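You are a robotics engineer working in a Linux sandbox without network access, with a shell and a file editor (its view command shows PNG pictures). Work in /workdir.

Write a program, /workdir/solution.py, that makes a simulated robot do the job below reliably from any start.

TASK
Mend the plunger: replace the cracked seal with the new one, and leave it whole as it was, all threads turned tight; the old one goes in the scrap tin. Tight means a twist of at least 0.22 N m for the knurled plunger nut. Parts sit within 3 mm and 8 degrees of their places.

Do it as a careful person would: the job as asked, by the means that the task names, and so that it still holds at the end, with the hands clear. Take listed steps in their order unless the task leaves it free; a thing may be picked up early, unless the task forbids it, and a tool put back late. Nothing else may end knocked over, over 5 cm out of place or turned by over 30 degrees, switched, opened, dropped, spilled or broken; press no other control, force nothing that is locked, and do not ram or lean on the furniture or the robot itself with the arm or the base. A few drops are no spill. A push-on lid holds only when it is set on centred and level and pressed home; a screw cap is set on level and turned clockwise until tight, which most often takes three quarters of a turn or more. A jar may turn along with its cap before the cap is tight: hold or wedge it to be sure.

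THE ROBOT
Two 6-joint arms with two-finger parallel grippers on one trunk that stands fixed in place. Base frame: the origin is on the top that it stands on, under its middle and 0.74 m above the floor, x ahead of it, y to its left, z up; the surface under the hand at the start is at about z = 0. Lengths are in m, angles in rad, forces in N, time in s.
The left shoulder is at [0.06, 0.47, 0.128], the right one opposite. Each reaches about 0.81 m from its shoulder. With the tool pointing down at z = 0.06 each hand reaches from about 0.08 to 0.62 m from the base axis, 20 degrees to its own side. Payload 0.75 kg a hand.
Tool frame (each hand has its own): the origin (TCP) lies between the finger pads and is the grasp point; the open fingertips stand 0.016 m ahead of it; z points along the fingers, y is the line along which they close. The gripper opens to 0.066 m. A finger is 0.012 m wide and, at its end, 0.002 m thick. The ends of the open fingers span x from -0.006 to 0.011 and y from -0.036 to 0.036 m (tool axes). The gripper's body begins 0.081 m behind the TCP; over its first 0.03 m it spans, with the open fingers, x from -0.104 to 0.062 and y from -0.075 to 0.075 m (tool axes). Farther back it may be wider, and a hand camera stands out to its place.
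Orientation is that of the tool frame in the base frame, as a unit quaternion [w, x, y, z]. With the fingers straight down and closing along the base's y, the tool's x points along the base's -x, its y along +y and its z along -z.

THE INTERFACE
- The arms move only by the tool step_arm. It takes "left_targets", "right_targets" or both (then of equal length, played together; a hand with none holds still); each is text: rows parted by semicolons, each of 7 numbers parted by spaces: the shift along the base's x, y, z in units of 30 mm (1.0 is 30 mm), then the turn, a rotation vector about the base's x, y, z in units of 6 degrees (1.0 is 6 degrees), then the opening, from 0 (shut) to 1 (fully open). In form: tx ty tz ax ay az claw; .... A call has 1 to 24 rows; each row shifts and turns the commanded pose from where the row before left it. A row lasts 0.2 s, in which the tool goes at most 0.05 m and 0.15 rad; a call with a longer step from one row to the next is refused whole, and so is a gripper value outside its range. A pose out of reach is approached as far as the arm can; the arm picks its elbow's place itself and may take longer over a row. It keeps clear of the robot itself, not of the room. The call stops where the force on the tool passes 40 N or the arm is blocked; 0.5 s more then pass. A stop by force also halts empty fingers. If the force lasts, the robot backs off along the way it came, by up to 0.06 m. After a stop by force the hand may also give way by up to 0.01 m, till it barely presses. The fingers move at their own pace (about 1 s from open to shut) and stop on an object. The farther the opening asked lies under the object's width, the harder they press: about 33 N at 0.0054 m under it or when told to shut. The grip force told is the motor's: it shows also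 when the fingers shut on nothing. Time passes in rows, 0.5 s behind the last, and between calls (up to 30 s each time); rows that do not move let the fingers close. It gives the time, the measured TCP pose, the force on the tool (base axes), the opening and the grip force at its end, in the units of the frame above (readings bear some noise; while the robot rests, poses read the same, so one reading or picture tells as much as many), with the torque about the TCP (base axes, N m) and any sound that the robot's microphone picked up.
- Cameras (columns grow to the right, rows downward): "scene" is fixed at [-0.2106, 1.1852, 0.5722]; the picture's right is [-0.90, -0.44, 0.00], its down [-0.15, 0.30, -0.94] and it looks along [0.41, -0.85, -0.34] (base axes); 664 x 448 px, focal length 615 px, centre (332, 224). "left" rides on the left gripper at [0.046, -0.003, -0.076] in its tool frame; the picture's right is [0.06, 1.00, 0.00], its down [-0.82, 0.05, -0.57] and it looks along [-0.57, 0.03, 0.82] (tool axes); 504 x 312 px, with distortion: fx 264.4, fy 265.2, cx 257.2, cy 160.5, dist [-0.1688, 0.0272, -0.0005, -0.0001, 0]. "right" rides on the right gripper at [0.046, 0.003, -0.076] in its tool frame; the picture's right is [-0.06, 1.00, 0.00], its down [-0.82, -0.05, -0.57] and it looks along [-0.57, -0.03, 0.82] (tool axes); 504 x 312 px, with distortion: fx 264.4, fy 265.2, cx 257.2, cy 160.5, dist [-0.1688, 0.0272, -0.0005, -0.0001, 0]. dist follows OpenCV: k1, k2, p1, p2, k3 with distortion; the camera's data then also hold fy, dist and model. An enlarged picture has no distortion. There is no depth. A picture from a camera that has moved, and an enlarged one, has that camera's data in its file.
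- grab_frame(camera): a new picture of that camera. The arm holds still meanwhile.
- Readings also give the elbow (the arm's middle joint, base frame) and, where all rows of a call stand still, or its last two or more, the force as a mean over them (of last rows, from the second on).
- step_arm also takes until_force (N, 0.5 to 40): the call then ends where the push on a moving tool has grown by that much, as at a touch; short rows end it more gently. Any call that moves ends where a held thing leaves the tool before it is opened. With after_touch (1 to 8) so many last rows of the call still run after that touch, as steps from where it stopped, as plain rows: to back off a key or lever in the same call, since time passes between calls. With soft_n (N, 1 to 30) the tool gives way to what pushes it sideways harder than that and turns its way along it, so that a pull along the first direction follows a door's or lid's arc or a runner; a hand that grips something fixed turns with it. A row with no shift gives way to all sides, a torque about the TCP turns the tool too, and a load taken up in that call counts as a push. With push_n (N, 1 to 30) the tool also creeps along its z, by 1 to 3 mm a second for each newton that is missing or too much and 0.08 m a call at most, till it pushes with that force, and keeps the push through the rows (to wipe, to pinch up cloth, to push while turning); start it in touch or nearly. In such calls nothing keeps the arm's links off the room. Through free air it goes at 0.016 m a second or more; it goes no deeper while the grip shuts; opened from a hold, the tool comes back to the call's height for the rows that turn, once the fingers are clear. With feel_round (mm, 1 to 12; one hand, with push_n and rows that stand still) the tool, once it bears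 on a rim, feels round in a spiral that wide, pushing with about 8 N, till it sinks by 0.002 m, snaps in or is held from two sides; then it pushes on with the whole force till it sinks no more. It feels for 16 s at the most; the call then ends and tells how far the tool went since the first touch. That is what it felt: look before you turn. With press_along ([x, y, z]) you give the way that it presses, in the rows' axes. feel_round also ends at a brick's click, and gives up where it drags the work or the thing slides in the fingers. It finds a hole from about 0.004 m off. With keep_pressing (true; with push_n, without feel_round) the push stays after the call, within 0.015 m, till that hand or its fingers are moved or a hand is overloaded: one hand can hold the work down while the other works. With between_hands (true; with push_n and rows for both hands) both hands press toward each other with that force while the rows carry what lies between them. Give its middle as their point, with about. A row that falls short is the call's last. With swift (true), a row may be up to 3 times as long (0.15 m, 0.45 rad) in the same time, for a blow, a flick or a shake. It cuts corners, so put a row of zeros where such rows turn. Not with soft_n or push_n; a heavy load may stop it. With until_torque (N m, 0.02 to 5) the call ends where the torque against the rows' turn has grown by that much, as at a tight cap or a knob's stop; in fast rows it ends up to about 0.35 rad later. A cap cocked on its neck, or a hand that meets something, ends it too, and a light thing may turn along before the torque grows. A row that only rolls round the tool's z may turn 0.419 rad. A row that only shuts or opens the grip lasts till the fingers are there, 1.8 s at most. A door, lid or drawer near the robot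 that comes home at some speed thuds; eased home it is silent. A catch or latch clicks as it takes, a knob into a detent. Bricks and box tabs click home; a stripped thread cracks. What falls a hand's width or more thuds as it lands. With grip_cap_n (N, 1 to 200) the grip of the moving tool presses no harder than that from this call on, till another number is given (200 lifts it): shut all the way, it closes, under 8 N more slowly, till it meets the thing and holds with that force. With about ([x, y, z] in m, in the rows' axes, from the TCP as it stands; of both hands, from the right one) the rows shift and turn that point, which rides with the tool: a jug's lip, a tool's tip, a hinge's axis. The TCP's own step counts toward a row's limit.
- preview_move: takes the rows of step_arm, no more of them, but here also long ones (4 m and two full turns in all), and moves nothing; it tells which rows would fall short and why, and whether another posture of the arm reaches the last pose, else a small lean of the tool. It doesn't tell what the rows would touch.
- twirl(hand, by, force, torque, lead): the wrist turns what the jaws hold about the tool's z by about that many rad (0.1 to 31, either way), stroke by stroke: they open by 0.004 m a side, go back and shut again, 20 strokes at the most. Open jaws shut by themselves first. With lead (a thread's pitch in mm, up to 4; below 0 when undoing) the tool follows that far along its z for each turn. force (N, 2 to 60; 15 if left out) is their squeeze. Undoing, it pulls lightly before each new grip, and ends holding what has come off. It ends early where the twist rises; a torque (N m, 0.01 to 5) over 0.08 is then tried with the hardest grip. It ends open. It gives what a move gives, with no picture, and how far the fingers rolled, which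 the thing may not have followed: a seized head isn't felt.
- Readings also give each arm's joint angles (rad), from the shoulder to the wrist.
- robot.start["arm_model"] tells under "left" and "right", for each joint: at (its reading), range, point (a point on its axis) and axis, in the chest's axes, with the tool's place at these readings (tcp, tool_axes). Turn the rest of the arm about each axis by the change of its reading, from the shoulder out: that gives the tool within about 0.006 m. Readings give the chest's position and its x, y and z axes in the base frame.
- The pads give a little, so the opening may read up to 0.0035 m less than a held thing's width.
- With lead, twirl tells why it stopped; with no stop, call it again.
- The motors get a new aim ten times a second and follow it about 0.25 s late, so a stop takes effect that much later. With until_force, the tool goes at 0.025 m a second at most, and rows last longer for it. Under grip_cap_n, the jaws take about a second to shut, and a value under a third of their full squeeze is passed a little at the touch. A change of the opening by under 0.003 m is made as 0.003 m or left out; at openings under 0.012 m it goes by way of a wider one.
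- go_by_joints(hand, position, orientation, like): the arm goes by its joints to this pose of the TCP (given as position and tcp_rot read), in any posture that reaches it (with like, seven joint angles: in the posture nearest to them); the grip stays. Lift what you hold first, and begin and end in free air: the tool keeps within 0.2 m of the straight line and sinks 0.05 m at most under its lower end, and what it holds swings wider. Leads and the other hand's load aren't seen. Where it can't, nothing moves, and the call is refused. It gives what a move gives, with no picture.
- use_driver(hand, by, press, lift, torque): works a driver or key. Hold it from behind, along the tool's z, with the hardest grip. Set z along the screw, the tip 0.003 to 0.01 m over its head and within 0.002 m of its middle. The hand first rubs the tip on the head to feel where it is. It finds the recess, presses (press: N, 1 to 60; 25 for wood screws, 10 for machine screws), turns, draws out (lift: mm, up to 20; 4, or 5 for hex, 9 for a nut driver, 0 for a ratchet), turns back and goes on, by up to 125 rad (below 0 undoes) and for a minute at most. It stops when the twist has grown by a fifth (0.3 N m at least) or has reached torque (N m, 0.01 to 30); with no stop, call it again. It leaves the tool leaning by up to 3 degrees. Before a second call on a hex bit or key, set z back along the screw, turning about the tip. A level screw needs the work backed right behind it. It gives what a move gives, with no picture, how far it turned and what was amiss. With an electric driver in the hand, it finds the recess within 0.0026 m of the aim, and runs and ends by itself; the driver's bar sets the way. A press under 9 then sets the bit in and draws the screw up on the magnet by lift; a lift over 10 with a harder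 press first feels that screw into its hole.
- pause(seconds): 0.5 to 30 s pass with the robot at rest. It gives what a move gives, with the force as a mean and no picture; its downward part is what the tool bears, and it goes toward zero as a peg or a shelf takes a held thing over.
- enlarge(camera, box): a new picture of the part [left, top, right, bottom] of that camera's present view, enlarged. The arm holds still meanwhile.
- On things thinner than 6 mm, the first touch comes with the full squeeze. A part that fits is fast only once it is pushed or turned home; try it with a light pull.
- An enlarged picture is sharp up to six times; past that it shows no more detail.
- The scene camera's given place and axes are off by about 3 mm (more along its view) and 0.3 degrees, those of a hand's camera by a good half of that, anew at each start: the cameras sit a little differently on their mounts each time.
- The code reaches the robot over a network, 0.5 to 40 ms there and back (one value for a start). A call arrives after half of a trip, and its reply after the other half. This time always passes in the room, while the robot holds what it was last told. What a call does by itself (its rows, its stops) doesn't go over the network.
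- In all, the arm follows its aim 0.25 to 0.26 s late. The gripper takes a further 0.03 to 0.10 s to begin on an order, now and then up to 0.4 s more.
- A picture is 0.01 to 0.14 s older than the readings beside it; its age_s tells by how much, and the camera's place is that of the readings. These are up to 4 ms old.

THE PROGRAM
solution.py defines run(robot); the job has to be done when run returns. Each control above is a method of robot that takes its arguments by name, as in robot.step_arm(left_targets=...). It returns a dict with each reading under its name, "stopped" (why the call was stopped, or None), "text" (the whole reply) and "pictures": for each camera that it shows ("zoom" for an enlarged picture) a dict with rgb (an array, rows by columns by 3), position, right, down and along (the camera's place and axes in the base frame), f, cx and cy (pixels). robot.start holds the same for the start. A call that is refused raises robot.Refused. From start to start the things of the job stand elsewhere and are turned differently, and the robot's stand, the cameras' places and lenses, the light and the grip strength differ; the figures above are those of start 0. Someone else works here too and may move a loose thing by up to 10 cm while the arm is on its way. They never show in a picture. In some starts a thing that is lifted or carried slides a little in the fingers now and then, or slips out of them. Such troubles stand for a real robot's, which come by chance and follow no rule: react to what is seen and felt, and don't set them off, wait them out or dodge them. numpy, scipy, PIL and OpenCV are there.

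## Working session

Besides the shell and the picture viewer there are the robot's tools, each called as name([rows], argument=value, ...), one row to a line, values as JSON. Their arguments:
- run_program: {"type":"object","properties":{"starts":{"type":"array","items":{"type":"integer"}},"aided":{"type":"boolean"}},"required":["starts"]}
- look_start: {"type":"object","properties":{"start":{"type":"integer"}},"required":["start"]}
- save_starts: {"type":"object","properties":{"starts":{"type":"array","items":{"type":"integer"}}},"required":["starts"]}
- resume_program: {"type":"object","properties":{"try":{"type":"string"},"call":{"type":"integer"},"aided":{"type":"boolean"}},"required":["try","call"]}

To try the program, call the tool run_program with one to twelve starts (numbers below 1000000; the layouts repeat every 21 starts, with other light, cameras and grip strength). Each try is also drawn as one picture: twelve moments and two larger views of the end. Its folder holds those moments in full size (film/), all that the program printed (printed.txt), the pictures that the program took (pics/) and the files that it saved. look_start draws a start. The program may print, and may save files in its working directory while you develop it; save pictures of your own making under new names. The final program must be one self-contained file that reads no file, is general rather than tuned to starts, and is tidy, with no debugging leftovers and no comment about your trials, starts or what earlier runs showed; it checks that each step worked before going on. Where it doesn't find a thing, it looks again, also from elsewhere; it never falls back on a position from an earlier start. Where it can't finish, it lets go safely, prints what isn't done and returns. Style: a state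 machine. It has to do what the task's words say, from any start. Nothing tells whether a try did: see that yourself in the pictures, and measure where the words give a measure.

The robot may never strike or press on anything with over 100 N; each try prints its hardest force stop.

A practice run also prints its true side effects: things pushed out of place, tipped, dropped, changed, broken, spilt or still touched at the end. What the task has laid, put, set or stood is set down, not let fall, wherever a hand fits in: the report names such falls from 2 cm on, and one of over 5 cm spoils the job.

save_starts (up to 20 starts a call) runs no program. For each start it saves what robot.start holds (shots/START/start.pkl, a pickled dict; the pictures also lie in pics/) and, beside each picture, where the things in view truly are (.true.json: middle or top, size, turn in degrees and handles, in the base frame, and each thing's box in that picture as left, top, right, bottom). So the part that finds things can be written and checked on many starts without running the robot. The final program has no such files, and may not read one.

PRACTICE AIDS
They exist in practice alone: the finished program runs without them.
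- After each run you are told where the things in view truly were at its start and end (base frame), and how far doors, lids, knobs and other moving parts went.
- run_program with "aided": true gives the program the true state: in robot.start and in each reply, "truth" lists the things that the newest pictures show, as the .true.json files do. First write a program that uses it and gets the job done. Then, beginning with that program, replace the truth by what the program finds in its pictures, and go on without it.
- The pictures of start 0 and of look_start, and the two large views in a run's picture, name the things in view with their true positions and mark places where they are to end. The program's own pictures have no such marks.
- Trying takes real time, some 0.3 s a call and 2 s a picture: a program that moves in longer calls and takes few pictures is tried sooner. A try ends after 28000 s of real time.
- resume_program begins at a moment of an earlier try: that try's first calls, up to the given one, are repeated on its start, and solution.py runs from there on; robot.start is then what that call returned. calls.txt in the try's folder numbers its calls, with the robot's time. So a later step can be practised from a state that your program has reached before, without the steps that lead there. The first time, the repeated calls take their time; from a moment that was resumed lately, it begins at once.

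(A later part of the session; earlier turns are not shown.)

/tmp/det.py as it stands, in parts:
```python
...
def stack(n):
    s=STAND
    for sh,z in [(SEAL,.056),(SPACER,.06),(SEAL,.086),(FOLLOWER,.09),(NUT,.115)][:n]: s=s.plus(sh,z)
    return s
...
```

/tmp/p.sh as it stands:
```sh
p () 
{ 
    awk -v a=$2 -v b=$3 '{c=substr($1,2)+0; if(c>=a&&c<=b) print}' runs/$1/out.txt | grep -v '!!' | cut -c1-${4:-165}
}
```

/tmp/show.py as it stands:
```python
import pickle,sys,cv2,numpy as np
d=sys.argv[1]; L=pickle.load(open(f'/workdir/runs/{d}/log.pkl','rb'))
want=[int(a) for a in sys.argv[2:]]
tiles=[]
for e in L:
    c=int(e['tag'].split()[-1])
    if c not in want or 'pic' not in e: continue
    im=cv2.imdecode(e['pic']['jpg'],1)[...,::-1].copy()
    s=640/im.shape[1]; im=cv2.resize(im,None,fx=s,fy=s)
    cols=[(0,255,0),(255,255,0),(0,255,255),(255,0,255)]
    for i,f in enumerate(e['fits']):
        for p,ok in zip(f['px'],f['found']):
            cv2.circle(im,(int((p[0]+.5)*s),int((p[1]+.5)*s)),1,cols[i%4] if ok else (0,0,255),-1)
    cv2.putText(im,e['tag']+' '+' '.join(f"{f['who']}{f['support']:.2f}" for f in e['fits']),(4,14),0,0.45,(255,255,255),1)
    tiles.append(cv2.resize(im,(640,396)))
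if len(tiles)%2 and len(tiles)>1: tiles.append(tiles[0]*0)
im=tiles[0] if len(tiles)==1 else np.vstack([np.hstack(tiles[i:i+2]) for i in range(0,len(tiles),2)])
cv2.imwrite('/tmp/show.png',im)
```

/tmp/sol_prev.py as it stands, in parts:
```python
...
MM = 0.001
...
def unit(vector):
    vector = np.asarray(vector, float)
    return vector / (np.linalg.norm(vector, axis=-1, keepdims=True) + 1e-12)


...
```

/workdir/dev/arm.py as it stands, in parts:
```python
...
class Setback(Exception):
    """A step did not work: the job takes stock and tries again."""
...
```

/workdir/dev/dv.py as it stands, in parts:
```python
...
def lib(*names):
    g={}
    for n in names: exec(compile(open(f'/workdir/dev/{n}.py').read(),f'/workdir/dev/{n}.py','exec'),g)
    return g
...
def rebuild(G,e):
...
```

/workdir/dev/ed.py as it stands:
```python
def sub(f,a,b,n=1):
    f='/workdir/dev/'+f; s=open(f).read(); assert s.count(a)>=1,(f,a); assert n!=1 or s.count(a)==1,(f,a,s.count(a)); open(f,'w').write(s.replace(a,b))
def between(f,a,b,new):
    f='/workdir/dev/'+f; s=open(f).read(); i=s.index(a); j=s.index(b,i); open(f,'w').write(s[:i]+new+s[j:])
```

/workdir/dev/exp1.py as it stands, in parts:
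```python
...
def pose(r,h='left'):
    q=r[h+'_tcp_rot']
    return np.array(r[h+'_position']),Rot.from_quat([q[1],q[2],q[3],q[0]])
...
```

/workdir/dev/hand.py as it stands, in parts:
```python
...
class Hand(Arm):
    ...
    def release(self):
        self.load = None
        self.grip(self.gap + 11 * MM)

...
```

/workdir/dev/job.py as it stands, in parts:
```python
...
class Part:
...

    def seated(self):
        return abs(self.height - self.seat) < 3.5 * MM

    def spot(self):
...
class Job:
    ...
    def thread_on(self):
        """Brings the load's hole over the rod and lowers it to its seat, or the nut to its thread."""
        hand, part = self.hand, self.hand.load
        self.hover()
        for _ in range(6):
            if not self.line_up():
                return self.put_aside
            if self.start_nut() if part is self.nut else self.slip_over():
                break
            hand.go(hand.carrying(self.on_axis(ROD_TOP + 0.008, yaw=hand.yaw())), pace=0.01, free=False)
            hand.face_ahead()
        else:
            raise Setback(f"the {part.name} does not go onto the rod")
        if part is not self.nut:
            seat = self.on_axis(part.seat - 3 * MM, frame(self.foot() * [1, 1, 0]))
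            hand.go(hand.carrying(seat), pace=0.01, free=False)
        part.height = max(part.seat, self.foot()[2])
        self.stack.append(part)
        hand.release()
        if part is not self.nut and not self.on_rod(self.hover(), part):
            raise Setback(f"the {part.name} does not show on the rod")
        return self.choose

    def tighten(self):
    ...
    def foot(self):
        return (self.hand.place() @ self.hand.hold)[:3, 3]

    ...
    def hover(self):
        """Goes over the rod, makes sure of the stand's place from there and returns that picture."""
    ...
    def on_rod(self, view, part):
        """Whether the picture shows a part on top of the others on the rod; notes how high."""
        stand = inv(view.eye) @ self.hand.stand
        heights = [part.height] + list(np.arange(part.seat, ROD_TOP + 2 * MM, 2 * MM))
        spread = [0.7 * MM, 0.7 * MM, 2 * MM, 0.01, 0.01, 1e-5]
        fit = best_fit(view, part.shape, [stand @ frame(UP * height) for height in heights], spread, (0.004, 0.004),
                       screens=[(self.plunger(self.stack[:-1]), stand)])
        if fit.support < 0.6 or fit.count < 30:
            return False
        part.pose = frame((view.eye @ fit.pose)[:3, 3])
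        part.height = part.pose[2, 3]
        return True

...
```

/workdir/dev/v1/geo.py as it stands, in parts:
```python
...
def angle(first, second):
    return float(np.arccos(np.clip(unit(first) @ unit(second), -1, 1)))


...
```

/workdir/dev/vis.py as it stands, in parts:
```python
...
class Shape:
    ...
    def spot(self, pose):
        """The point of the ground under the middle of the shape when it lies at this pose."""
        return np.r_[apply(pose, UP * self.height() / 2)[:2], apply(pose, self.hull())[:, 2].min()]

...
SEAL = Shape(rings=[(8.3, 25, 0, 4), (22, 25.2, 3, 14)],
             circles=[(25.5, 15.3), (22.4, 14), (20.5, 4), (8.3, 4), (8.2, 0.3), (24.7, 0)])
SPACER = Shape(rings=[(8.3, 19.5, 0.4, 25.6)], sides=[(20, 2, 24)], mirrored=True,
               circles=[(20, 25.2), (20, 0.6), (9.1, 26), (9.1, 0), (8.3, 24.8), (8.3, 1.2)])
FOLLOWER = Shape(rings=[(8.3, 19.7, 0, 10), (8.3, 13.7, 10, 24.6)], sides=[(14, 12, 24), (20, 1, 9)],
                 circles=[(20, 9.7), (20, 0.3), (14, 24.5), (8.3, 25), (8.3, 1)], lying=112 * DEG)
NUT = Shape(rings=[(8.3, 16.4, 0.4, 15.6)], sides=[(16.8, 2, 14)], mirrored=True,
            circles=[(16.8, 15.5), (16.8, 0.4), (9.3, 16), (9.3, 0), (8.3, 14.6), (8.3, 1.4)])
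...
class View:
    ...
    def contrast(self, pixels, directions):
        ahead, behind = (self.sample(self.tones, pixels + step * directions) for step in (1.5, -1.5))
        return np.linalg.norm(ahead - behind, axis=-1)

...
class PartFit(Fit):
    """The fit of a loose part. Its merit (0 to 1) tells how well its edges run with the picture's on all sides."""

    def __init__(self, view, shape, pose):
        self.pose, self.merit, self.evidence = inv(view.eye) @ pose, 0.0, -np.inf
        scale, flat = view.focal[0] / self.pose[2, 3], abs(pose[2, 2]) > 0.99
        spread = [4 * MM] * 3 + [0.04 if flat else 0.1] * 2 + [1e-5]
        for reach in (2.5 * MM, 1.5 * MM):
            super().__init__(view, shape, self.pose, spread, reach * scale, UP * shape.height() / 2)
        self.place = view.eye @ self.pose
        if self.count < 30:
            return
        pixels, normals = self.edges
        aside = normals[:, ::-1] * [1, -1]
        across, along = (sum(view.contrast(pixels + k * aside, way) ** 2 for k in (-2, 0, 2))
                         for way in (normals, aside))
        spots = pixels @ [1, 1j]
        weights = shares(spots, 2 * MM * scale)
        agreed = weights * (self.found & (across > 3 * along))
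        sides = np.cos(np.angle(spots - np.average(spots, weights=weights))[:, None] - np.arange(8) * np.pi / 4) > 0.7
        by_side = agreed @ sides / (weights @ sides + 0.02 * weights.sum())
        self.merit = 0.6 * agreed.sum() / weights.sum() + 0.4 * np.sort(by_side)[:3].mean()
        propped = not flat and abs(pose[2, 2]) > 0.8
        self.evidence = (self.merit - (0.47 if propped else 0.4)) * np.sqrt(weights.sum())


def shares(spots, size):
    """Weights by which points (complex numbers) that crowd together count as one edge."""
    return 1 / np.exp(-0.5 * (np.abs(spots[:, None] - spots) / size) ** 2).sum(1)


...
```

```bash
cd /workdir; cat > /tmp/dirs.py <<'E'
import os; os.environ['OMP_NUM_THREADS']='1'
import sys,glob; sys.path.insert(0,'/workdir/dev')
from dv import *
cv2.setNumThreads(1)
G=lib('geo','vis','find'); globals().update(G)
rows=[]
for d in sorted(glob.glob('/workdir/runs/019_*')+glob.glob('/workdir/runs/020_*')):
    if not os.path.exists(d+'/log.pkl'): continue
    for e in pickle.load(open(d+'/log.pkl','rb')):
        if not e.get('result') or 'part_pose' not in e: continue
        sh={'nut':NUT,'spacer':SPACER,'follower':FOLLOWER}.get(e['part'],SEAL)
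        P=e['part_pose']
        v=rebuild(G,e); f=PartFit(v,sh,P)
        if f.count<30: continue
        pixels,normals=f.edges; scale=v.focal[0]/f.pose[2,3]
        aside = normals[:, ::-1] * [1, -1]
        across, along = (sum(v.contrast(pixels + k * aside, way) ** 2 for k in (-2, 0, 2)) for way in (normals, aside))
        w=shares(pixels@[1,1j],2*MM*scale); ag=w*(f.found&(across>3*along))
        ang=np.angle(normals@[1,1j]); sel=np.cos(2*(ang[:,None]-np.arange(8)*np.pi/8))>0.3
        by=ag@sel/(w@sel+0.02*w.sum())
        S=(normals.T*ag)@normals/w.sum(); ev=np.linalg.eigvalsh(S)
        s=sh.spot(P); true=any(e['part'].split()[-1] in t['name'] and 'centre' in t and np.linalg.norm(np.array(t['centre'][:2])-s[:2])<0.03 for t in e['truth'])
        facing=abs(f.pose[:3,2]@unit(f.pose[:3,3]))
        rows.append((true,abs(P[2,2])>0.8,f.merit,by.min(),ev[0],facing,d.split('/')[-1],e['tag'],e['part']))
pickle.dump(rows,open('/tmp/dirs.pkl','wb'))
np.set_printoptions(precision=3,suppress=True)
for t in (True,False):
  for fl in (True,False):
    r=np.array([x[2:6] for x in rows if x[0]==t and x[1]==fl])
    if len(r): print(t,'flat' if fl else 'lying',len(r)); print(np.percentile(r,[0,2,10,50,90,100],axis=0).T)
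for x in rows:
    if x[0] and (x[3]<0.3 or x[4]<0.1) or not x[0] and x[6]!='020_start17': print(x[:2],np.round(x[2:6],2),x[6:])
E
python3 /tmp/dirs.py
```

```text
True flat 371
[[0.297 0.645 0.742 0.862 0.945 0.97 ]
 [0.267 0.589 0.695 0.808 0.9   0.941]
 [0.142 0.287 0.352 0.411 0.454 0.489]
 [0.495 0.71  0.79  0.948 0.975 0.997]]
True lying 40
[[0.537 0.544 0.618 0.782 0.88  0.893]
 [0.178 0.232 0.263 0.699 0.849 0.874]
 [0.141 0.154 0.17  0.223 0.319 0.377]
 [0.003 0.004 0.008 0.362 0.553 0.677]]
False flat 41
[[0.284 0.552 0.662 0.758 0.838 0.913]
 [0.188 0.477 0.644 0.722 0.823 0.887]
 [0.09  0.275 0.335 0.382 0.431 0.451]
 [0.637 0.866 0.946 0.981 0.996 1.   ]]
False lying 78
[[0.295 0.414 0.569 0.674 0.768 0.801]
 [0.    0.    0.    0.    0.12  0.636]
 [0.002 0.003 0.003 0.007 0.027 0.303]
 [0.    0.    0.001 0.078 0.256 0.783]]
(False, np.False_) [0.33 0.39 0.2  0.78] ('019_start17', 'search 145', 'follower')
(False, np.True_) [0.74 0.68 0.34 0.99] ('019_start17', 'search 148', 'follower')
(False, np.True_) [0.76 0.72 0.38 0.98] ('019_start17', 'search 150', 'follower')
(False, np.True_) [0.73 0.72 0.37 0.98] ('019_start17', 'fetch 152', 'follower')
(False, np.True_) [0.76 0.72 0.38 0.99] ('019_start17', 'fetch 163', 'follower')
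(False, np.True_) [0.64 0.59 0.33 0.96] ('019_start17', 'fetch 165', 'follower')
(False, np.True_) [0.66 0.64 0.33 0.99] ('019_start17', 'fetch 182', 'follower')
(False, np.True_) [0.78 0.77 0.41 0.99] ('019_start17', 'fetch 184', 'follower')
(False, np.True_) [0.71 0.65 0.36 0.98] ('019_start17', 'fetch 198', 'follower')
(False, np.True_) [0.78 0.75 0.38 0.99] ('019_start17', 'fetch 209', 'follower')
(False, np.True_) [0.63 0.6  0.32 0.95] ('019_start17', 'fetch 212', 'follower')
(False, np.True_) [0.74 0.68 0.37 0.98] ('019_start17', 'fetch 214', 'follower')
(False, np.True_) [0.74 0.71 0.38 0.98] ('019_start17', 'fetch 216', 'follower')
(False, np.True_) [0.75 0.73 0.38 0.98] ('019_start17', 'fetch 227', 'follower')
(False, np.True_) [0.62 0.55 0.32 1.  ] ('019_start17', 'fetch 237', 'follower')
(False, np.False_) [0.76 0.6  0.3  0.76] ('019_start17', 'search 243', 'follower')
(False, np.True_) [0.82 0.82 0.43 1.  ] ('019_start17', 'search 245', 'follower')
(False, np.True_) [0.73 0.71 0.38 0.98] ('019_start17', 'search 247', 'follower')
(False, np.True_) [0.77 0.74 0.4  0.99] ('019_start17', 'fetch 249', 'follower')
(False, np.True_) [0.72 0.72 0.38 0.98] ('019_start17', 'fetch 261', 'follower')
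(False, np.True_) [0.78 0.73 0.39 0.99] ('019_start17', 'fetch 277', 'follower')
(False, np.True_) [0.72 0.73 0.39 0.99] ('019_start17', 'fetch 280', 'follower')
(False, np.True_) [0.84 0.82 0.44 0.97] ('019_start17', 'fetch 282', 'follower')
(False, np.True_) [0.77 0.73 0.39 0.97] ('019_start17', 'fetch 284', 'follower')
(False, np.True_) [0.8  0.71 0.4  0.96] ('019_start17', 'fetch 295', 'follower')
(False, np.True_) [0.84 0.83 0.44 0.96] ('019_start17', 'fetch 297', 'follower')
(False, np.True_) [0.72 0.68 0.37 0.98] ('019_start17', 'fetch 309', 'follower')
(False, np.True_) [0.74 0.71 0.38 0.98] ('019_start17', 'fetch 311', 'follower')
(False, np.True_) [0.76 0.71 0.38 0.98] ('019_start17', 'fetch 322', 'follower')
(False, np.True_) [0.75 0.72 0.37 1.  ] ('019_start17', 'fetch 333', 'follower')
(False, np.False_) [0.75 0.64 0.3  0.76] ('019_start17', 'search 339', 'follower')
(False, np.True_) [0.82 0.8  0.42 1.  ] ('019_start17', 'search 341', 'follower')
(False, np.True_) [0.71 0.7  0.37 0.98] ('019_start17', 'fetch 343', 'follower')
(False, np.True_) [0.73 0.71 0.37 1.  ] ('019_start17', 'fetch 355', 'follower')
(False, np.True_) [0.8  0.77 0.41 1.  ] ('019_start17', 'fetch 358', 'follower')
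(False, np.True_) [0.86 0.86 0.44 0.97] ('019_start17', 'fetch 360', 'follower')
(False, np.True_) [0.83 0.82 0.43 0.96] ('019_start17', 'fetch 362', 'follower')
(True, np.False_) [0.59 0.26 0.16 0.19] ('019_start4', 'search 127', 'follower')
(True, np.False_) [0.64 0.25 0.21 0.11] ('019_start4', 'search 172', 'follower')
(True, np.False_) [0.62 0.28 0.2  0.1 ] ('019_start4', 'fetch 174', 'follower')
(False, np.False_) [0.3  0.08 0.04 0.25] ('019_start4', 'search 216', 'follower')
(True, np.False_) [0.66 0.25 0.2  0.2 ] ('019_start4', 'fetch 226', 'follower')
(True, np.True_) [0.34 0.27 0.14 0.76] ('020_start11', 'search 302', 'upper seal')
(False, np.True_) [0.28 0.19 0.09 0.64] ('020_start11', 'search 341', 'upper seal')
(True, np.False_) [0.64 0.29 0.16 0.01] ('020_start11', 'put_aside 491', 'nut')
(True, np.False_) [0.71 0.25 0.2  0.  ] ('020_start11', 'fetch 493', 'nut')
(False, np.True_) [0.79 0.8  0.43 0.97] ('020_start2', 'put_aside 328', 'nut')
(False, np.True_) [0.79 0.81 0.43 0.97] ('020_start2', 'fetch 330', 'nut')
(False, np.True_) [0.91 0.89 0.45 0.94] ('020_start2', 'put_aside 482', 'cracked seal')
(False, np.True_) [0.84 0.77 0.38 0.92] ('020_start2', 'fetch 487', 'cracked seal')
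(True, np.False_) [0.78 0.18 0.16 0.  ] ('020_start4', 'search 95', 'nut')
(False, np.True_) [0.66 0.69 0.36 0.92] ('020_start4', 'put_aside 447', 'cracked seal')
(False, np.True_) [0.84 0.8  0.43 0.95] ('020_start4', 'fetch 449', 'cracked seal')
```

```bash
cd /workdir/dev; python3 - <<'E'
from ed import *
sub('vis.py','''        self.merit = 0.6 * agreed.sum() / weights.sum() + 0.4 * np.sort(by_side)[:3].mean()
''','''        both_ways = np.linalg.eigvalsh((normals.T * agreed) @ normals)[0] / weights.sum()
        self.merit = (0.6 * agreed.sum() / weights.sum() + 0.4 * np.sort(by_side)[:3].mean()) * min(1, 10 * both_ways)
''')
sub('vis.py','''    """The fit of a loose part. Its merit (0 to 1) tells how well its edges run with the picture's on all sides."""
''','''    """The fit of a loose part.

    Its merit (0 to 1) tells how well its edges run with the picture's on all sides; edges that
    all run one way, like the grain of wood, have none.
    """
''')
sub('job.py','''    def seated(self):
        return abs(self.height - self.seat) < 3.5 * MM
''','''    def rests_at(self, height):
        """Notes its foot's height on the rod; a plain ring that is nearly down lies on its seat."""
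        self.height = self.seat if self.shape is not NUT and height < self.seat + 6 * MM else height

    def seated(self):
        return abs(self.height - self.seat) < 3.5 * MM
''')
sub('job.py','''        part.height = max(part.seat, self.foot()[2])
        self.stack.append(part)
        hand.release()
        if part is not self.nut and not self.on_rod(self.hover(), part):
            raise Setback(f"the {part.name} does not show on the rod")
        return self.choose
''','''        felt = self.foot()[2]
        part.rests_at(felt)
        self.stack.append(part)
        hand.release()
        if part is not self.nut:
            if not self.on_rod(self.hover(), part):
                raise Setback(f"the {part.name} does not show on the rod")
            part.rests_at(min(felt, part.height))
        return self.choose
''')
sub('job.py','''        part.height = part.pose[2, 3]
''','''        part.rests_at(part.pose[2, 3])
''')
E
cd ..; . /tmp/p.sh; p 020_start2 455 500 170; p 020_start4 425 460 170
```

```text
[455 631s]    roll -1.45 T 0.07 [387.5  65.5 128.4]
[456 632s]    roll -1.62 T 0.2 [387.5  65.5 128.3]
[457 632s]    roll -1.66 T 0.25 [387.5  65.5 128.3]
[458 633s]    roll -1.7 T 0.34 [387.5  65.5 128.2]
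[459 634s]    roll -1.74 T 0.39 [387.5  65.5 128.2]
[460 635s]    roll -1.77 T 0.44 [387.5  65.5 128.2]
[461 635s]    roll -1.81 T 0.48 [387.5  65.5 128.2]
[462 636s]    roll -1.81 T 0.12 [387.5  65.6 128.2]
[462 636s]    pull_tight True
[462 636s]    release nut [388.2  66.  116. ] t0/-36 lead [ 2.2 15.   8.1 -1.6 -7.9 -1.4]
[467 641s]    sight True s0.91/371 [388.   65.1] rise -0.6 [-0.8 -0.3  0. ]  stand[387, 65, 65]
[467 641s]    on_rod nut True [ -0.4   0.4 115.6] s0.94/147
[467 641s] FETCH cracked seal
[467 641s]    plan_grip left [392.5 395.2  28.1] yaw -42 lean -0
[470 647s]    locate cracked seal True [390.7 396.7   8.4] t180/174 m0.89 seal[388, 64, 64] seal[388, 64, 94] d seal[391, 397, 17]t180/-84.0
[471 649s]    settle [-0.2 -0.4  1. ] -> [-0.2 -0.4  1. ] 0
[472 651s]    take cracked seal [2.2 0.  1.8] p180 0.0487 32.8
[474 652s]    hold True [2.  0.3 2.4] p179.9 s0.76/123 gap 0.0485
[474 652s] PUT_ASIDE cracked seal
[476 658s]    hold True [2.6 0.3 2.4] p179.7 s0.85/122 gap 0.0482
[476 658s]    rest [192. -18.   0.] t180/-75 tool [192.4 -20.6  17.7] yaw -75 lean 0 room 105
[478 660s]    release cracked seal [190.8 -19.7   1.4] t180/120 lead [  0.  -0.   6.  -2. -11.   0.]
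[482 664s]    locate cracked seal True [190.3 -19.6   0.4] t180/159 m0.91 
[482 664s] FETCH cracked seal
[485 674s]    sight_tin True s1.00/123 [0.6 0.4] [ 362.9 -117.8] 
[485 674s]    find_stand right [375.2  69.3] s1.00/123 [-0.2 -1.7 -0. ] 2.9 
[487 678s]    locate cracked seal True [194.2 -25.9   1.8] t180/-165 m0.84 
[488 680s]    settle [ 0.1 -0.2  1. ] -> [ 0.1 -0.2  1. ] 0
[489 682s]    take cracked seal [2.7 0.  1.6] p180 0.0494 32.8
[491 683s]    hold True [ 3.  -0.1  1.8] p179.2 s0.81/124 gap 0.0494
[491 683s] PUT_IN_TIN cracked seal
[493 686s]    hold True [ 3.1 -0.1  1.5] p-179.9 s0.77/124 gap 0.0494
[493 686s]    sight_tin True s1.00/69 [0.3 0.2] [ 362.6 -123.3] ap tin[362, -118, 18]
[493 686s]    rest [ 362.6 -123.3    6.8] t180/49 tool [ 364.6 -120.9   23.6] yaw 49 lean -0 room 0
[495 688s]    release cracked seal [ 362.9 -124.7    6.1] t180/-94 lead [-0.  -0.1 -2.   2.  -3.  -2. ]
[499 691s]    locate cracked seal True [ 361.3 -124.4    6.9] t180/-146 m0.92 seal[388, 64, 64] seal[388, 64, 94] d seal[360, -121, 12]t180/-69.0
[499 691s] FINISH cracked seal
[425 556s]    sight True s0.90/402 [396.3 105.2] rise 0.7 [3.7 1.  0.1]  stand[397, 110, 65]
[425 556s]    on_rod nut True [ -0.3   0.5 116. ] s0.91/147
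[425 556s] FETCH cracked seal
[425 556s]    plan_grip right [100.  -20.7  16.8] yaw -4 lean -24
[428 564s]    sight_tin True s0.88/144 [0.6 0.5] [341.5 -86.3] ap tin[341, -84, 18]
[428 564s]    find_stand right [412.6  99.2] s0.88/144 [ 0.8 -0.7  0. ] 1.9  stand[397, 110, 65]
[430 568s]    locate cracked seal True [ 96.5 -18.7   2.6] t180/43 m0.92 seal[397, 109, 94] seal[397, 109, 64] d seal[95, -17, 8]t180/84.0
[430 568s]    plan_grip right [103.  -19.2  21.3] yaw -5 lean -24
[435 573s]    settle [1.4 0.1 1.3] -> [-0.2 -0.9 -1.4] 4
[436 575s]    take cracked seal [3.5 0.  7.6] p-156 0.0497 32.6
[438 576s]    hold True [ 4.6 -0.1  8.8] p-156.4 s1.00/117 gap 0.0497
[438 576s] PUT_ASIDE cracked seal
[440 581s]    hold True [ 4.6 -0.1  8.9] p-156.1 s1.00/117 gap 0.0497
[440 581s]    rest [204.  -6.   0.] t180/73 tool [206.2   1.5  21.6] yaw 73 lean -24 room 54
[443 585s]    release cracked seal [204.4  -4.5   4.9] t180/134 lead [-0.  0.  7.  0. -7.  0.]
[447 589s]    locate cracked seal True [204.3  -5.2   1.8] t180/-96 m0.66 
[447 589s] FETCH cracked seal
[449 591s]    locate cracked seal True [204.2  -5.5   1.9] t180/-117 m0.83 
[452 595s]    settle [-0.7 -2.2 -0.7] -> [0.1 1.  1.9] 2
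[453 597s]    take cracked seal [3.7 0.  4.9] p-180 0.0497 33.1
[455 598s]    hold True [ 1.1 -0.2  3.1] p179.6 s0.67/126 gap 0.0497
[455 598s] PUT_IN_TIN cracked seal
[457 600s]    hold True [ 1.2 -0.2  3.3] p-179.5 s0.69/126 gap 0.0497
[457 600s]    sight_tin True s0.96/71 [0.3 0.2] [341.9 -85.3] ap tin[341, -84, 18]
[459 601s]    hold True [ 1.2 -0.2  3.2] p-179.3 s0.69/124 gap 0.0497
[459 601s]    sight_tin True s0.92/73 [0.3 0.2] [342.5 -85.5] ap tin[341, -84, 18]
[459 601s]    rest [342.5 -85.5   6.1] t180/54 tool [343.1 -84.4  24.6] yaw 54 lean -1 room 0
```

```bash
cd /workdir; grep -h "on_rod nut" runs/01[89]_*/out.txt runs/020_*/out.txt | wc -l; for d in runs/019_* runs/020_*; do [ -f $d/out.txt ] && echo $d $(grep "on_rod nut" $d/out.txt | head -1 | sed 's/.*True//' ) '|' $(grep "on_rod nut" $d/out.txt | tail -1 | sed 's/.*True//'); done
```

```text
212
runs/019_start1 [ 0.3 -0.1 115.7] s0.81/147 | [ -0. 0.6 116.5] s0.82/146
runs/019_start10 [ 0.6 -0.4 116.4] s0.81/148 | [ -0.1 0.4 115.2] s0.81/146
runs/019_start13 [ 0.4 -0.1 115.9] s0.86/147 | [ -0. 0.3 115.8] s0.93/147
runs/019_start17 [ 0.4 -0.2 115.9] s0.82/147 | [ 0.4 -0.2 127.2] s0.86/147
runs/019_start19 [ 0.4 -0.2 116.1] s0.86/147 | [ -0.5 0.3 116.1] s0.92/146
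runs/019_start4 [ 0.4 -0.3 116.1] s0.87/147 | [ -0.1 0.5 116.7] s0.89/146
runs/019_start6 [ 0.4 -0.3 116. ] s0.83/144 | [ 0.1 0. 116. ] s0.84/147
runs/019_start8 [ 0.4 -0.4 116.1] s0.91/142 | [ -0.5 0.4 116.1] s0.90/147
runs/020_start0 [ 0.5 -0.2 115.9] s0.82/148 | [ -0.2 0.3 116.2] s0.86/147
runs/020_start11 [ 0.4 -0. 115.9] s0.80/147 | [ -0.5 0.1 116. ] s0.78/147
runs/020_start14 [ 0.4 -0.2 115.7] s0.90/146 | [ -0.1 -0. 117. ] s0.93/147
runs/020_start17 [ 0.6 -0.1 116.2] s0.81/147 | [ 0.2 -0.1 126.7] s0.84/147
runs/020_start2 [ 0.3 -0.1 115.7] s0.90/147 | [ -0.4 0.4 115.6] s0.94/147
runs/020_start4 [ 0.4 -0.3 116. ] s0.86/148 | [ -0.3 0.5 116. ] s0.91/147
runs/020_start7 [ 0.3 -0.5 116.6] s0.90/141 | [ 0. 0.4 115.8] s0.86/147
runs/020_start9 [ 0.5 -0.3 116.3] s0.82/147 | [ 0.3 -0.3 126.6] s0.84/147
```

```bash
cd /workdir; . /tmp/p.sh; p 020_start11 250 375 170
```

```text
[250 410s]    settle [-1.2  0.6 -0.6] -> [ 0.2 -0.1 -1. ] 5
[251 410s]    hold True [ 2.5  0.2 29.1] p0.5 s0.91/157 gap 0.0395
[251 410s]    sight True s0.82/230 [387.5 151. ] rise -1.4 [-2.7  0.6 -0.2] foot [ -0.   -0.5 135.2]  stand[389, 151, 65] spacer[390, 151, 147]t1/-141.0
[252 411s]    slip_over True [ -0.3   0.5 122.3] [ 3.5 21.8  2.3 -7.  -0.2  2. ]
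[253 413s]    release spacer [387.4 150.4  61.1] t0/127 lead [  0.2  23.2  11.   -2.9 -12.4   0.7]
[257 416s]    sight True s0.79/299 [386.1 152.5] rise -1.2 [-2.6  1.3 -0.2]  stand[389, 151, 65]
[257 416s]    on_rod spacer True [ 0.5 -0.2 62.1] s0.86/97
[257 416s] FETCH upper seal
[260 420s]    locate upper seal False [227.5 186.4   1.1] t0/-28 m0.00 seal[275, -11, 19]t152/-42.0 seal[390, 151, 64] d seal[251, -6, 8]
[260 420s] SEARCH upper seal
[262 424s]    candidates upper seal ['[397.1 151.9  14.5]'] seal[275, -11, 19]t152/-42.0 seal[390, 151, 64] d seal[251, -6, 8]
[263 424s]    identify upper seal False [397.1 151.9  14.5] m0.00
[265 431s]    candidates upper seal [] seal[275, -11, 19]t152/-42.0 seal[390, 151, 64] d seal[251, -6, 8]
[267 438s]    candidates upper seal [] seal[275, -11, 19]t152/-42.0 seal[390, 151, 64] d seal[251, -6, 8]
[269 444s]    candidates upper seal ['[392.9 148.5  -0.2]'] seal[275, -11, 19]t152/-42.0 seal[390, 151, 64] d seal[251, -6, 8]
[270 444s]    identify upper seal True [392.9 148.5  -0.2] [393.8 148.4  -2.1] t180/-26 m0.63
[270 444s]    plan_grip left [387.2 150.1  18.6] yaw -14 lean 52
[273 456s]    locate upper seal False [393.8 148.4  -2.1] t180/-26 m0.30 seal[275, -11, 19]t152/-42.0 seal[390, 151, 64] d seal[251, -6, 8]
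[276 465s]    candidates upper seal [] seal[275, -11, 19]t152/-42.0 seal[390, 151, 64] d seal[251, -6, 8]
[278 474s]    candidates upper seal [] seal[275, -11, 19]t152/-42.0 seal[390, 151, 64] d seal[251, -6, 8]
[281 483s]    sight_tin True s0.91/104 [1.2 1. ] [379.6 -26.7] ap tin[384, -37, 18]
[281 483s]    find_stand right [385.7 160.3] s0.91/104 [3.9 2.4 0.1] 1.3  stand[389, 151, 65]
[283 485s]    candidates upper seal [] seal[275, -11, 19]t152/-42.0 seal[390, 151, 64] d seal[251, -6, 8]
[287 501s]    candidates upper seal [] seal[275, -11, 19]t152/-42.0 seal[390, 151, 64] d seal[251, -6, 8]
[289 510s]    candidates upper seal [] seal[275, -11, 19]t152/-42.0 seal[390, 151, 64] d seal[251, -6, 8]
[291 520s]    candidates upper seal [] seal[275, -11, 19]t152/-42.0 seal[390, 151, 64] d seal[251, -6, 8]
[293 528s]    candidates upper seal [] seal[275, -11, 19]t152/-42.0 seal[390, 151, 64] d seal[251, -6, 8]
[295 536s]    candidates upper seal ['[384.8 143.1  13.2]'] seal[275, -11, 19]t152/-42.0 seal[390, 151, 64] d seal[251, -6, 8]
[296 536s]    identify upper seal True [384.8 143.1  13.2] [383.7 142.3  -2.3] t180/-135 m0.70
[296 536s]    plan_grip left [385.5 148.8  18.6] yaw -105 lean 52
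[298 544s]    locate upper seal False [383.7 142.3  -2.3] t180/-135 m0.17 seal[275, -11, 19]t152/-42.0 seal[390, 151, 64] d seal[251, -6, 8]
[301 552s]    candidates upper seal ['[398.7 164.1   3.2]'] seal[275, -11, 19]t152/-42.0 seal[390, 151, 64] d seal[251, -6, 8]
[302 552s]    identify upper seal True [398.7 164.1   3.2] [402.1 165.6  12.6] t180/-150 m0.62
[302 552s]    plan_grip left [404.4 168.2  34.5] yaw -132 lean 32
[305 564s]    locate upper seal False [402.1 165.6  12.6] t180/-150 m0.40 seal[275, -11, 19]t152/-42.0 seal[390, 151, 64] d seal[251, -6, 8]
[308 573s]    candidates upper seal [] seal[275, -11, 19]t152/-42.0 seal[390, 151, 64] d seal[251, -6, 8]
[311 584s]    candidates upper seal [] seal[275, -11, 19]t152/-42.0 seal[390, 151, 64] d seal[251, -6, 8]
[313 593s]    candidates upper seal [] seal[275, -11, 19]t152/-42.0 seal[390, 151, 64] d seal[251, -6, 8]
[315 602s]    candidates upper seal ['[398.4 150.9  14.5]'] seal[275, -11, 19]t152/-42.0 seal[390, 151, 64] d seal[251, -6, 8]
[316 602s]    identify upper seal False [398.4 150.9  14.5] m0.60
[318 611s]    candidates upper seal [] seal[275, -11, 19]t152/-42.0 seal[390, 151, 64] d seal[251, -6, 8]
[320 616s]    candidates upper seal [] seal[275, -11, 19]t152/-42.0 seal[390, 151, 64] d seal[251, -6, 8]
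[322 623s]    candidates upper seal [] seal[275, -11, 19]t152/-42.0 seal[390, 151, 64] d seal[251, -6, 8]
[324 630s]    candidates upper seal [] seal[275, -11, 19]t152/-42.0 seal[390, 151, 64] d seal[251, -6, 8]
[327 638s]    candidates upper seal [] seal[275, -11, 19]t152/-42.0 seal[390, 151, 64] d seal[251, -6, 8]
[329 644s]    candidates upper seal [] seal[275, -11, 19]t152/-42.0 seal[390, 151, 64] d seal[251, -6, 8]
[332 654s]    candidates upper seal [] seal[275, -11, 19]t152/-42.0 seal[390, 151, 64] d seal[251, -6, 8]
[334 662s]    candidates upper seal [] seal[275, -11, 19]t152/-42.0 seal[390, 151, 64] d seal[251, -6, 8]
[336 669s]    candidates upper seal [] seal[275, -11, 19]t152/-42.0 seal[390, 151, 64] d seal[251, -6, 8]
[340 682s]    candidates upper seal ['[395.6 192.4  -1.4]'] seal[275, -11, 19]t152/-42.0 seal[390, 151, 64] d seal[251, -6, 8]
[341 682s]    identify upper seal True [395.6 192.4  -1.4] [393.3 184.7  12.6] t180/-85 m0.64
[341 682s]    plan_grip left [396.6 191.6  30.5] yaw 64 lean -32
[345 698s]    locate upper seal False [393.3 184.7  12.6] t180/-85 m0.12 seal[275, -11, 19]t152/-42.0 seal[390, 151, 64] d seal[251, -6, 8]
[348 707s]    candidates upper seal [] seal[275, -11, 19]t152/-42.0 seal[390, 151, 64] d seal[251, -6, 8]
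[351 716s]    candidates upper seal [] seal[275, -11, 19]t152/-42.0 seal[390, 151, 64] d seal[251, -6, 8]
[353 723s]    candidates upper seal [] seal[275, -11, 19]t152/-42.0 seal[390, 151, 64] d seal[251, -6, 8]
[356 735s]    candidates upper seal [] seal[275, -11, 19]t152/-42.0 seal[390, 151, 64] d seal[251, -6, 8]
[358 741s]    candidates upper seal [] seal[275, -11, 19]t152/-42.0 seal[390, 151, 64] d seal[251, -6, 8]
[361 751s]    candidates upper seal [] seal[275, -11, 19]t152/-42.0 seal[390, 151, 64] d seal[251, -6, 8]
[363 760s]    candidates upper seal ['[279.  -18.1  13.5]'] seal[275, -11, 19]t152/-42.0 seal[390, 151, 64] d seal[251, -6, 8]
[364 760s]    identify upper seal True [279.  -18.1  13.5] [270.9  -4.7   0.9] t153/165 m0.95
[364 760s]    plan_grip right [264.   -2.8  26.6] yaw 165 lean -24
[366 768s]    locate upper seal True [266.5   5.1   4.2] t151/170 m0.91 seal[275, -11, 19]t152/-42.0 seal[390, 151, 64] d seal[251, -6, 8]
[366 768s]    plan_grip right [259.4   6.4  30.5] yaw 170 lean -24
[366 768s] FETCH upper seal
[366 768s]    plan_grip left [259.4   6.4  30.5] yaw 170 lean -24
[371 786s]    locate upper seal True [273.6  -9.6  -0.1] t152/169 m0.88 seal[275, -11, 19]t152/-42.0 seal[390, 151, 64] d seal[251, -6, 8]
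[371 786s]    plan_grip left [265.4  -8.   25.4] yaw 169 lean -32
[373 789s]    locate upper seal True [273.8  -8.6  -0.5] t152/169 m0.92 seal[275, -11, 19]t152/-42.0 seal[390, 151, 64] d seal[251, -6, 8]
[373 789s]    plan_grip left [265.7  -7.1  24.7] yaw 169 lean -32
[375 792s]    settle [ 0.5 -1.7  1.6] -> [-0.8  0.   0.8] 1
```

```bash
cd /workdir; grep -n "DROP\|INVERT\|SETBACK\|PLAN\|identify.*True\|release.*seal" runs/020_start11/out.txt | cut -c1-190 | head -30; python3 /tmp/show.py 020_start11 262 270 283 287 296 302
```

```text
1:[0 0s] PLAN {'invert': {np.str_('follower')}, 'drop': {'nut', 'new seal'}}
9:[8 13s]    identify new seal True [334.8 484.6  -0.3] [333.7 483.7   3.4] t0/-106 m0.95
56:[76 116s] DROP nut table [161.2 194.9 133. ] yaw -146 lean 49
60:[88 140s]    identify nut True [ 97.  138.2  -0.8] [ 99.  139.6   2.2] t0/16 m0.82
67:[100 161s] INVERT follower
80:[114 181s] DROP follower table [212.2  59.1 107.7] yaw -114 lean 94
84:[127 214s]    identify follower True [187.5  25.3  -6.6] [186.4  29.1  -0.7] t0/109 m0.93
94:[141 242s]    release upper seal [227.6 186.   -0.4] t0/166 lead [-3.  0.  0.  6.  1. -5.]
114:[174 286s]    release cracked seal [249.   -6.5   1. ] t0/10 lead [ 0. -0.  0. -0. -2. -0.]
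121:[185 303s] DROP new seal table [177.7 105.1 142.3] yaw -36 lean 61
129:[205 353s]    identify new seal True [229.6 186.6   4.7] [228.4 187.    0.7] t160/-172 m0.93
145:[231 390s]    release new seal [388.4 149.7  55.9] t0/91 lead [  2.2  19.9  14.5  -5.6 -12.2   7.4]
171:[270 444s]    identify upper seal True [392.9 148.5  -0.2] [393.8 148.4  -2.1] t180/-26 m0.63
184:[296 536s]    identify upper seal True [384.8 143.1  13.2] [383.7 142.3  -2.3] t180/-135 m0.70
188:[302 552s]    identify upper seal True [398.7 164.1   3.2] [402.1 165.6  12.6] t180/-150 m0.62
206:[341 682s]    identify upper seal True [395.6 192.4  -1.4] [393.3 184.7  12.6] t180/-85 m0.64
216:[364 760s]    identify upper seal True [279.  -18.1  13.5] [270.9  -4.7   0.9] t153/165 m0.95
232:[383 805s]    release upper seal [228.7 195.9   1. ] t67/-118 lead [-0. -0. -2. -4. -0.  3.]
248:[410 838s]    release upper seal [387.1 151.   86.8] t0/135 lead [-0.5 25.2  7.7 -3.3 -6.1  4. ]
285:[463 898s] SETBACK Setback('the nut is upside down')
424:[648 1130s]    release cracked seal [381.2 -26.7   4.2] t0/-113 lead [-0. -0. -0.  0.  0.  5.]
```

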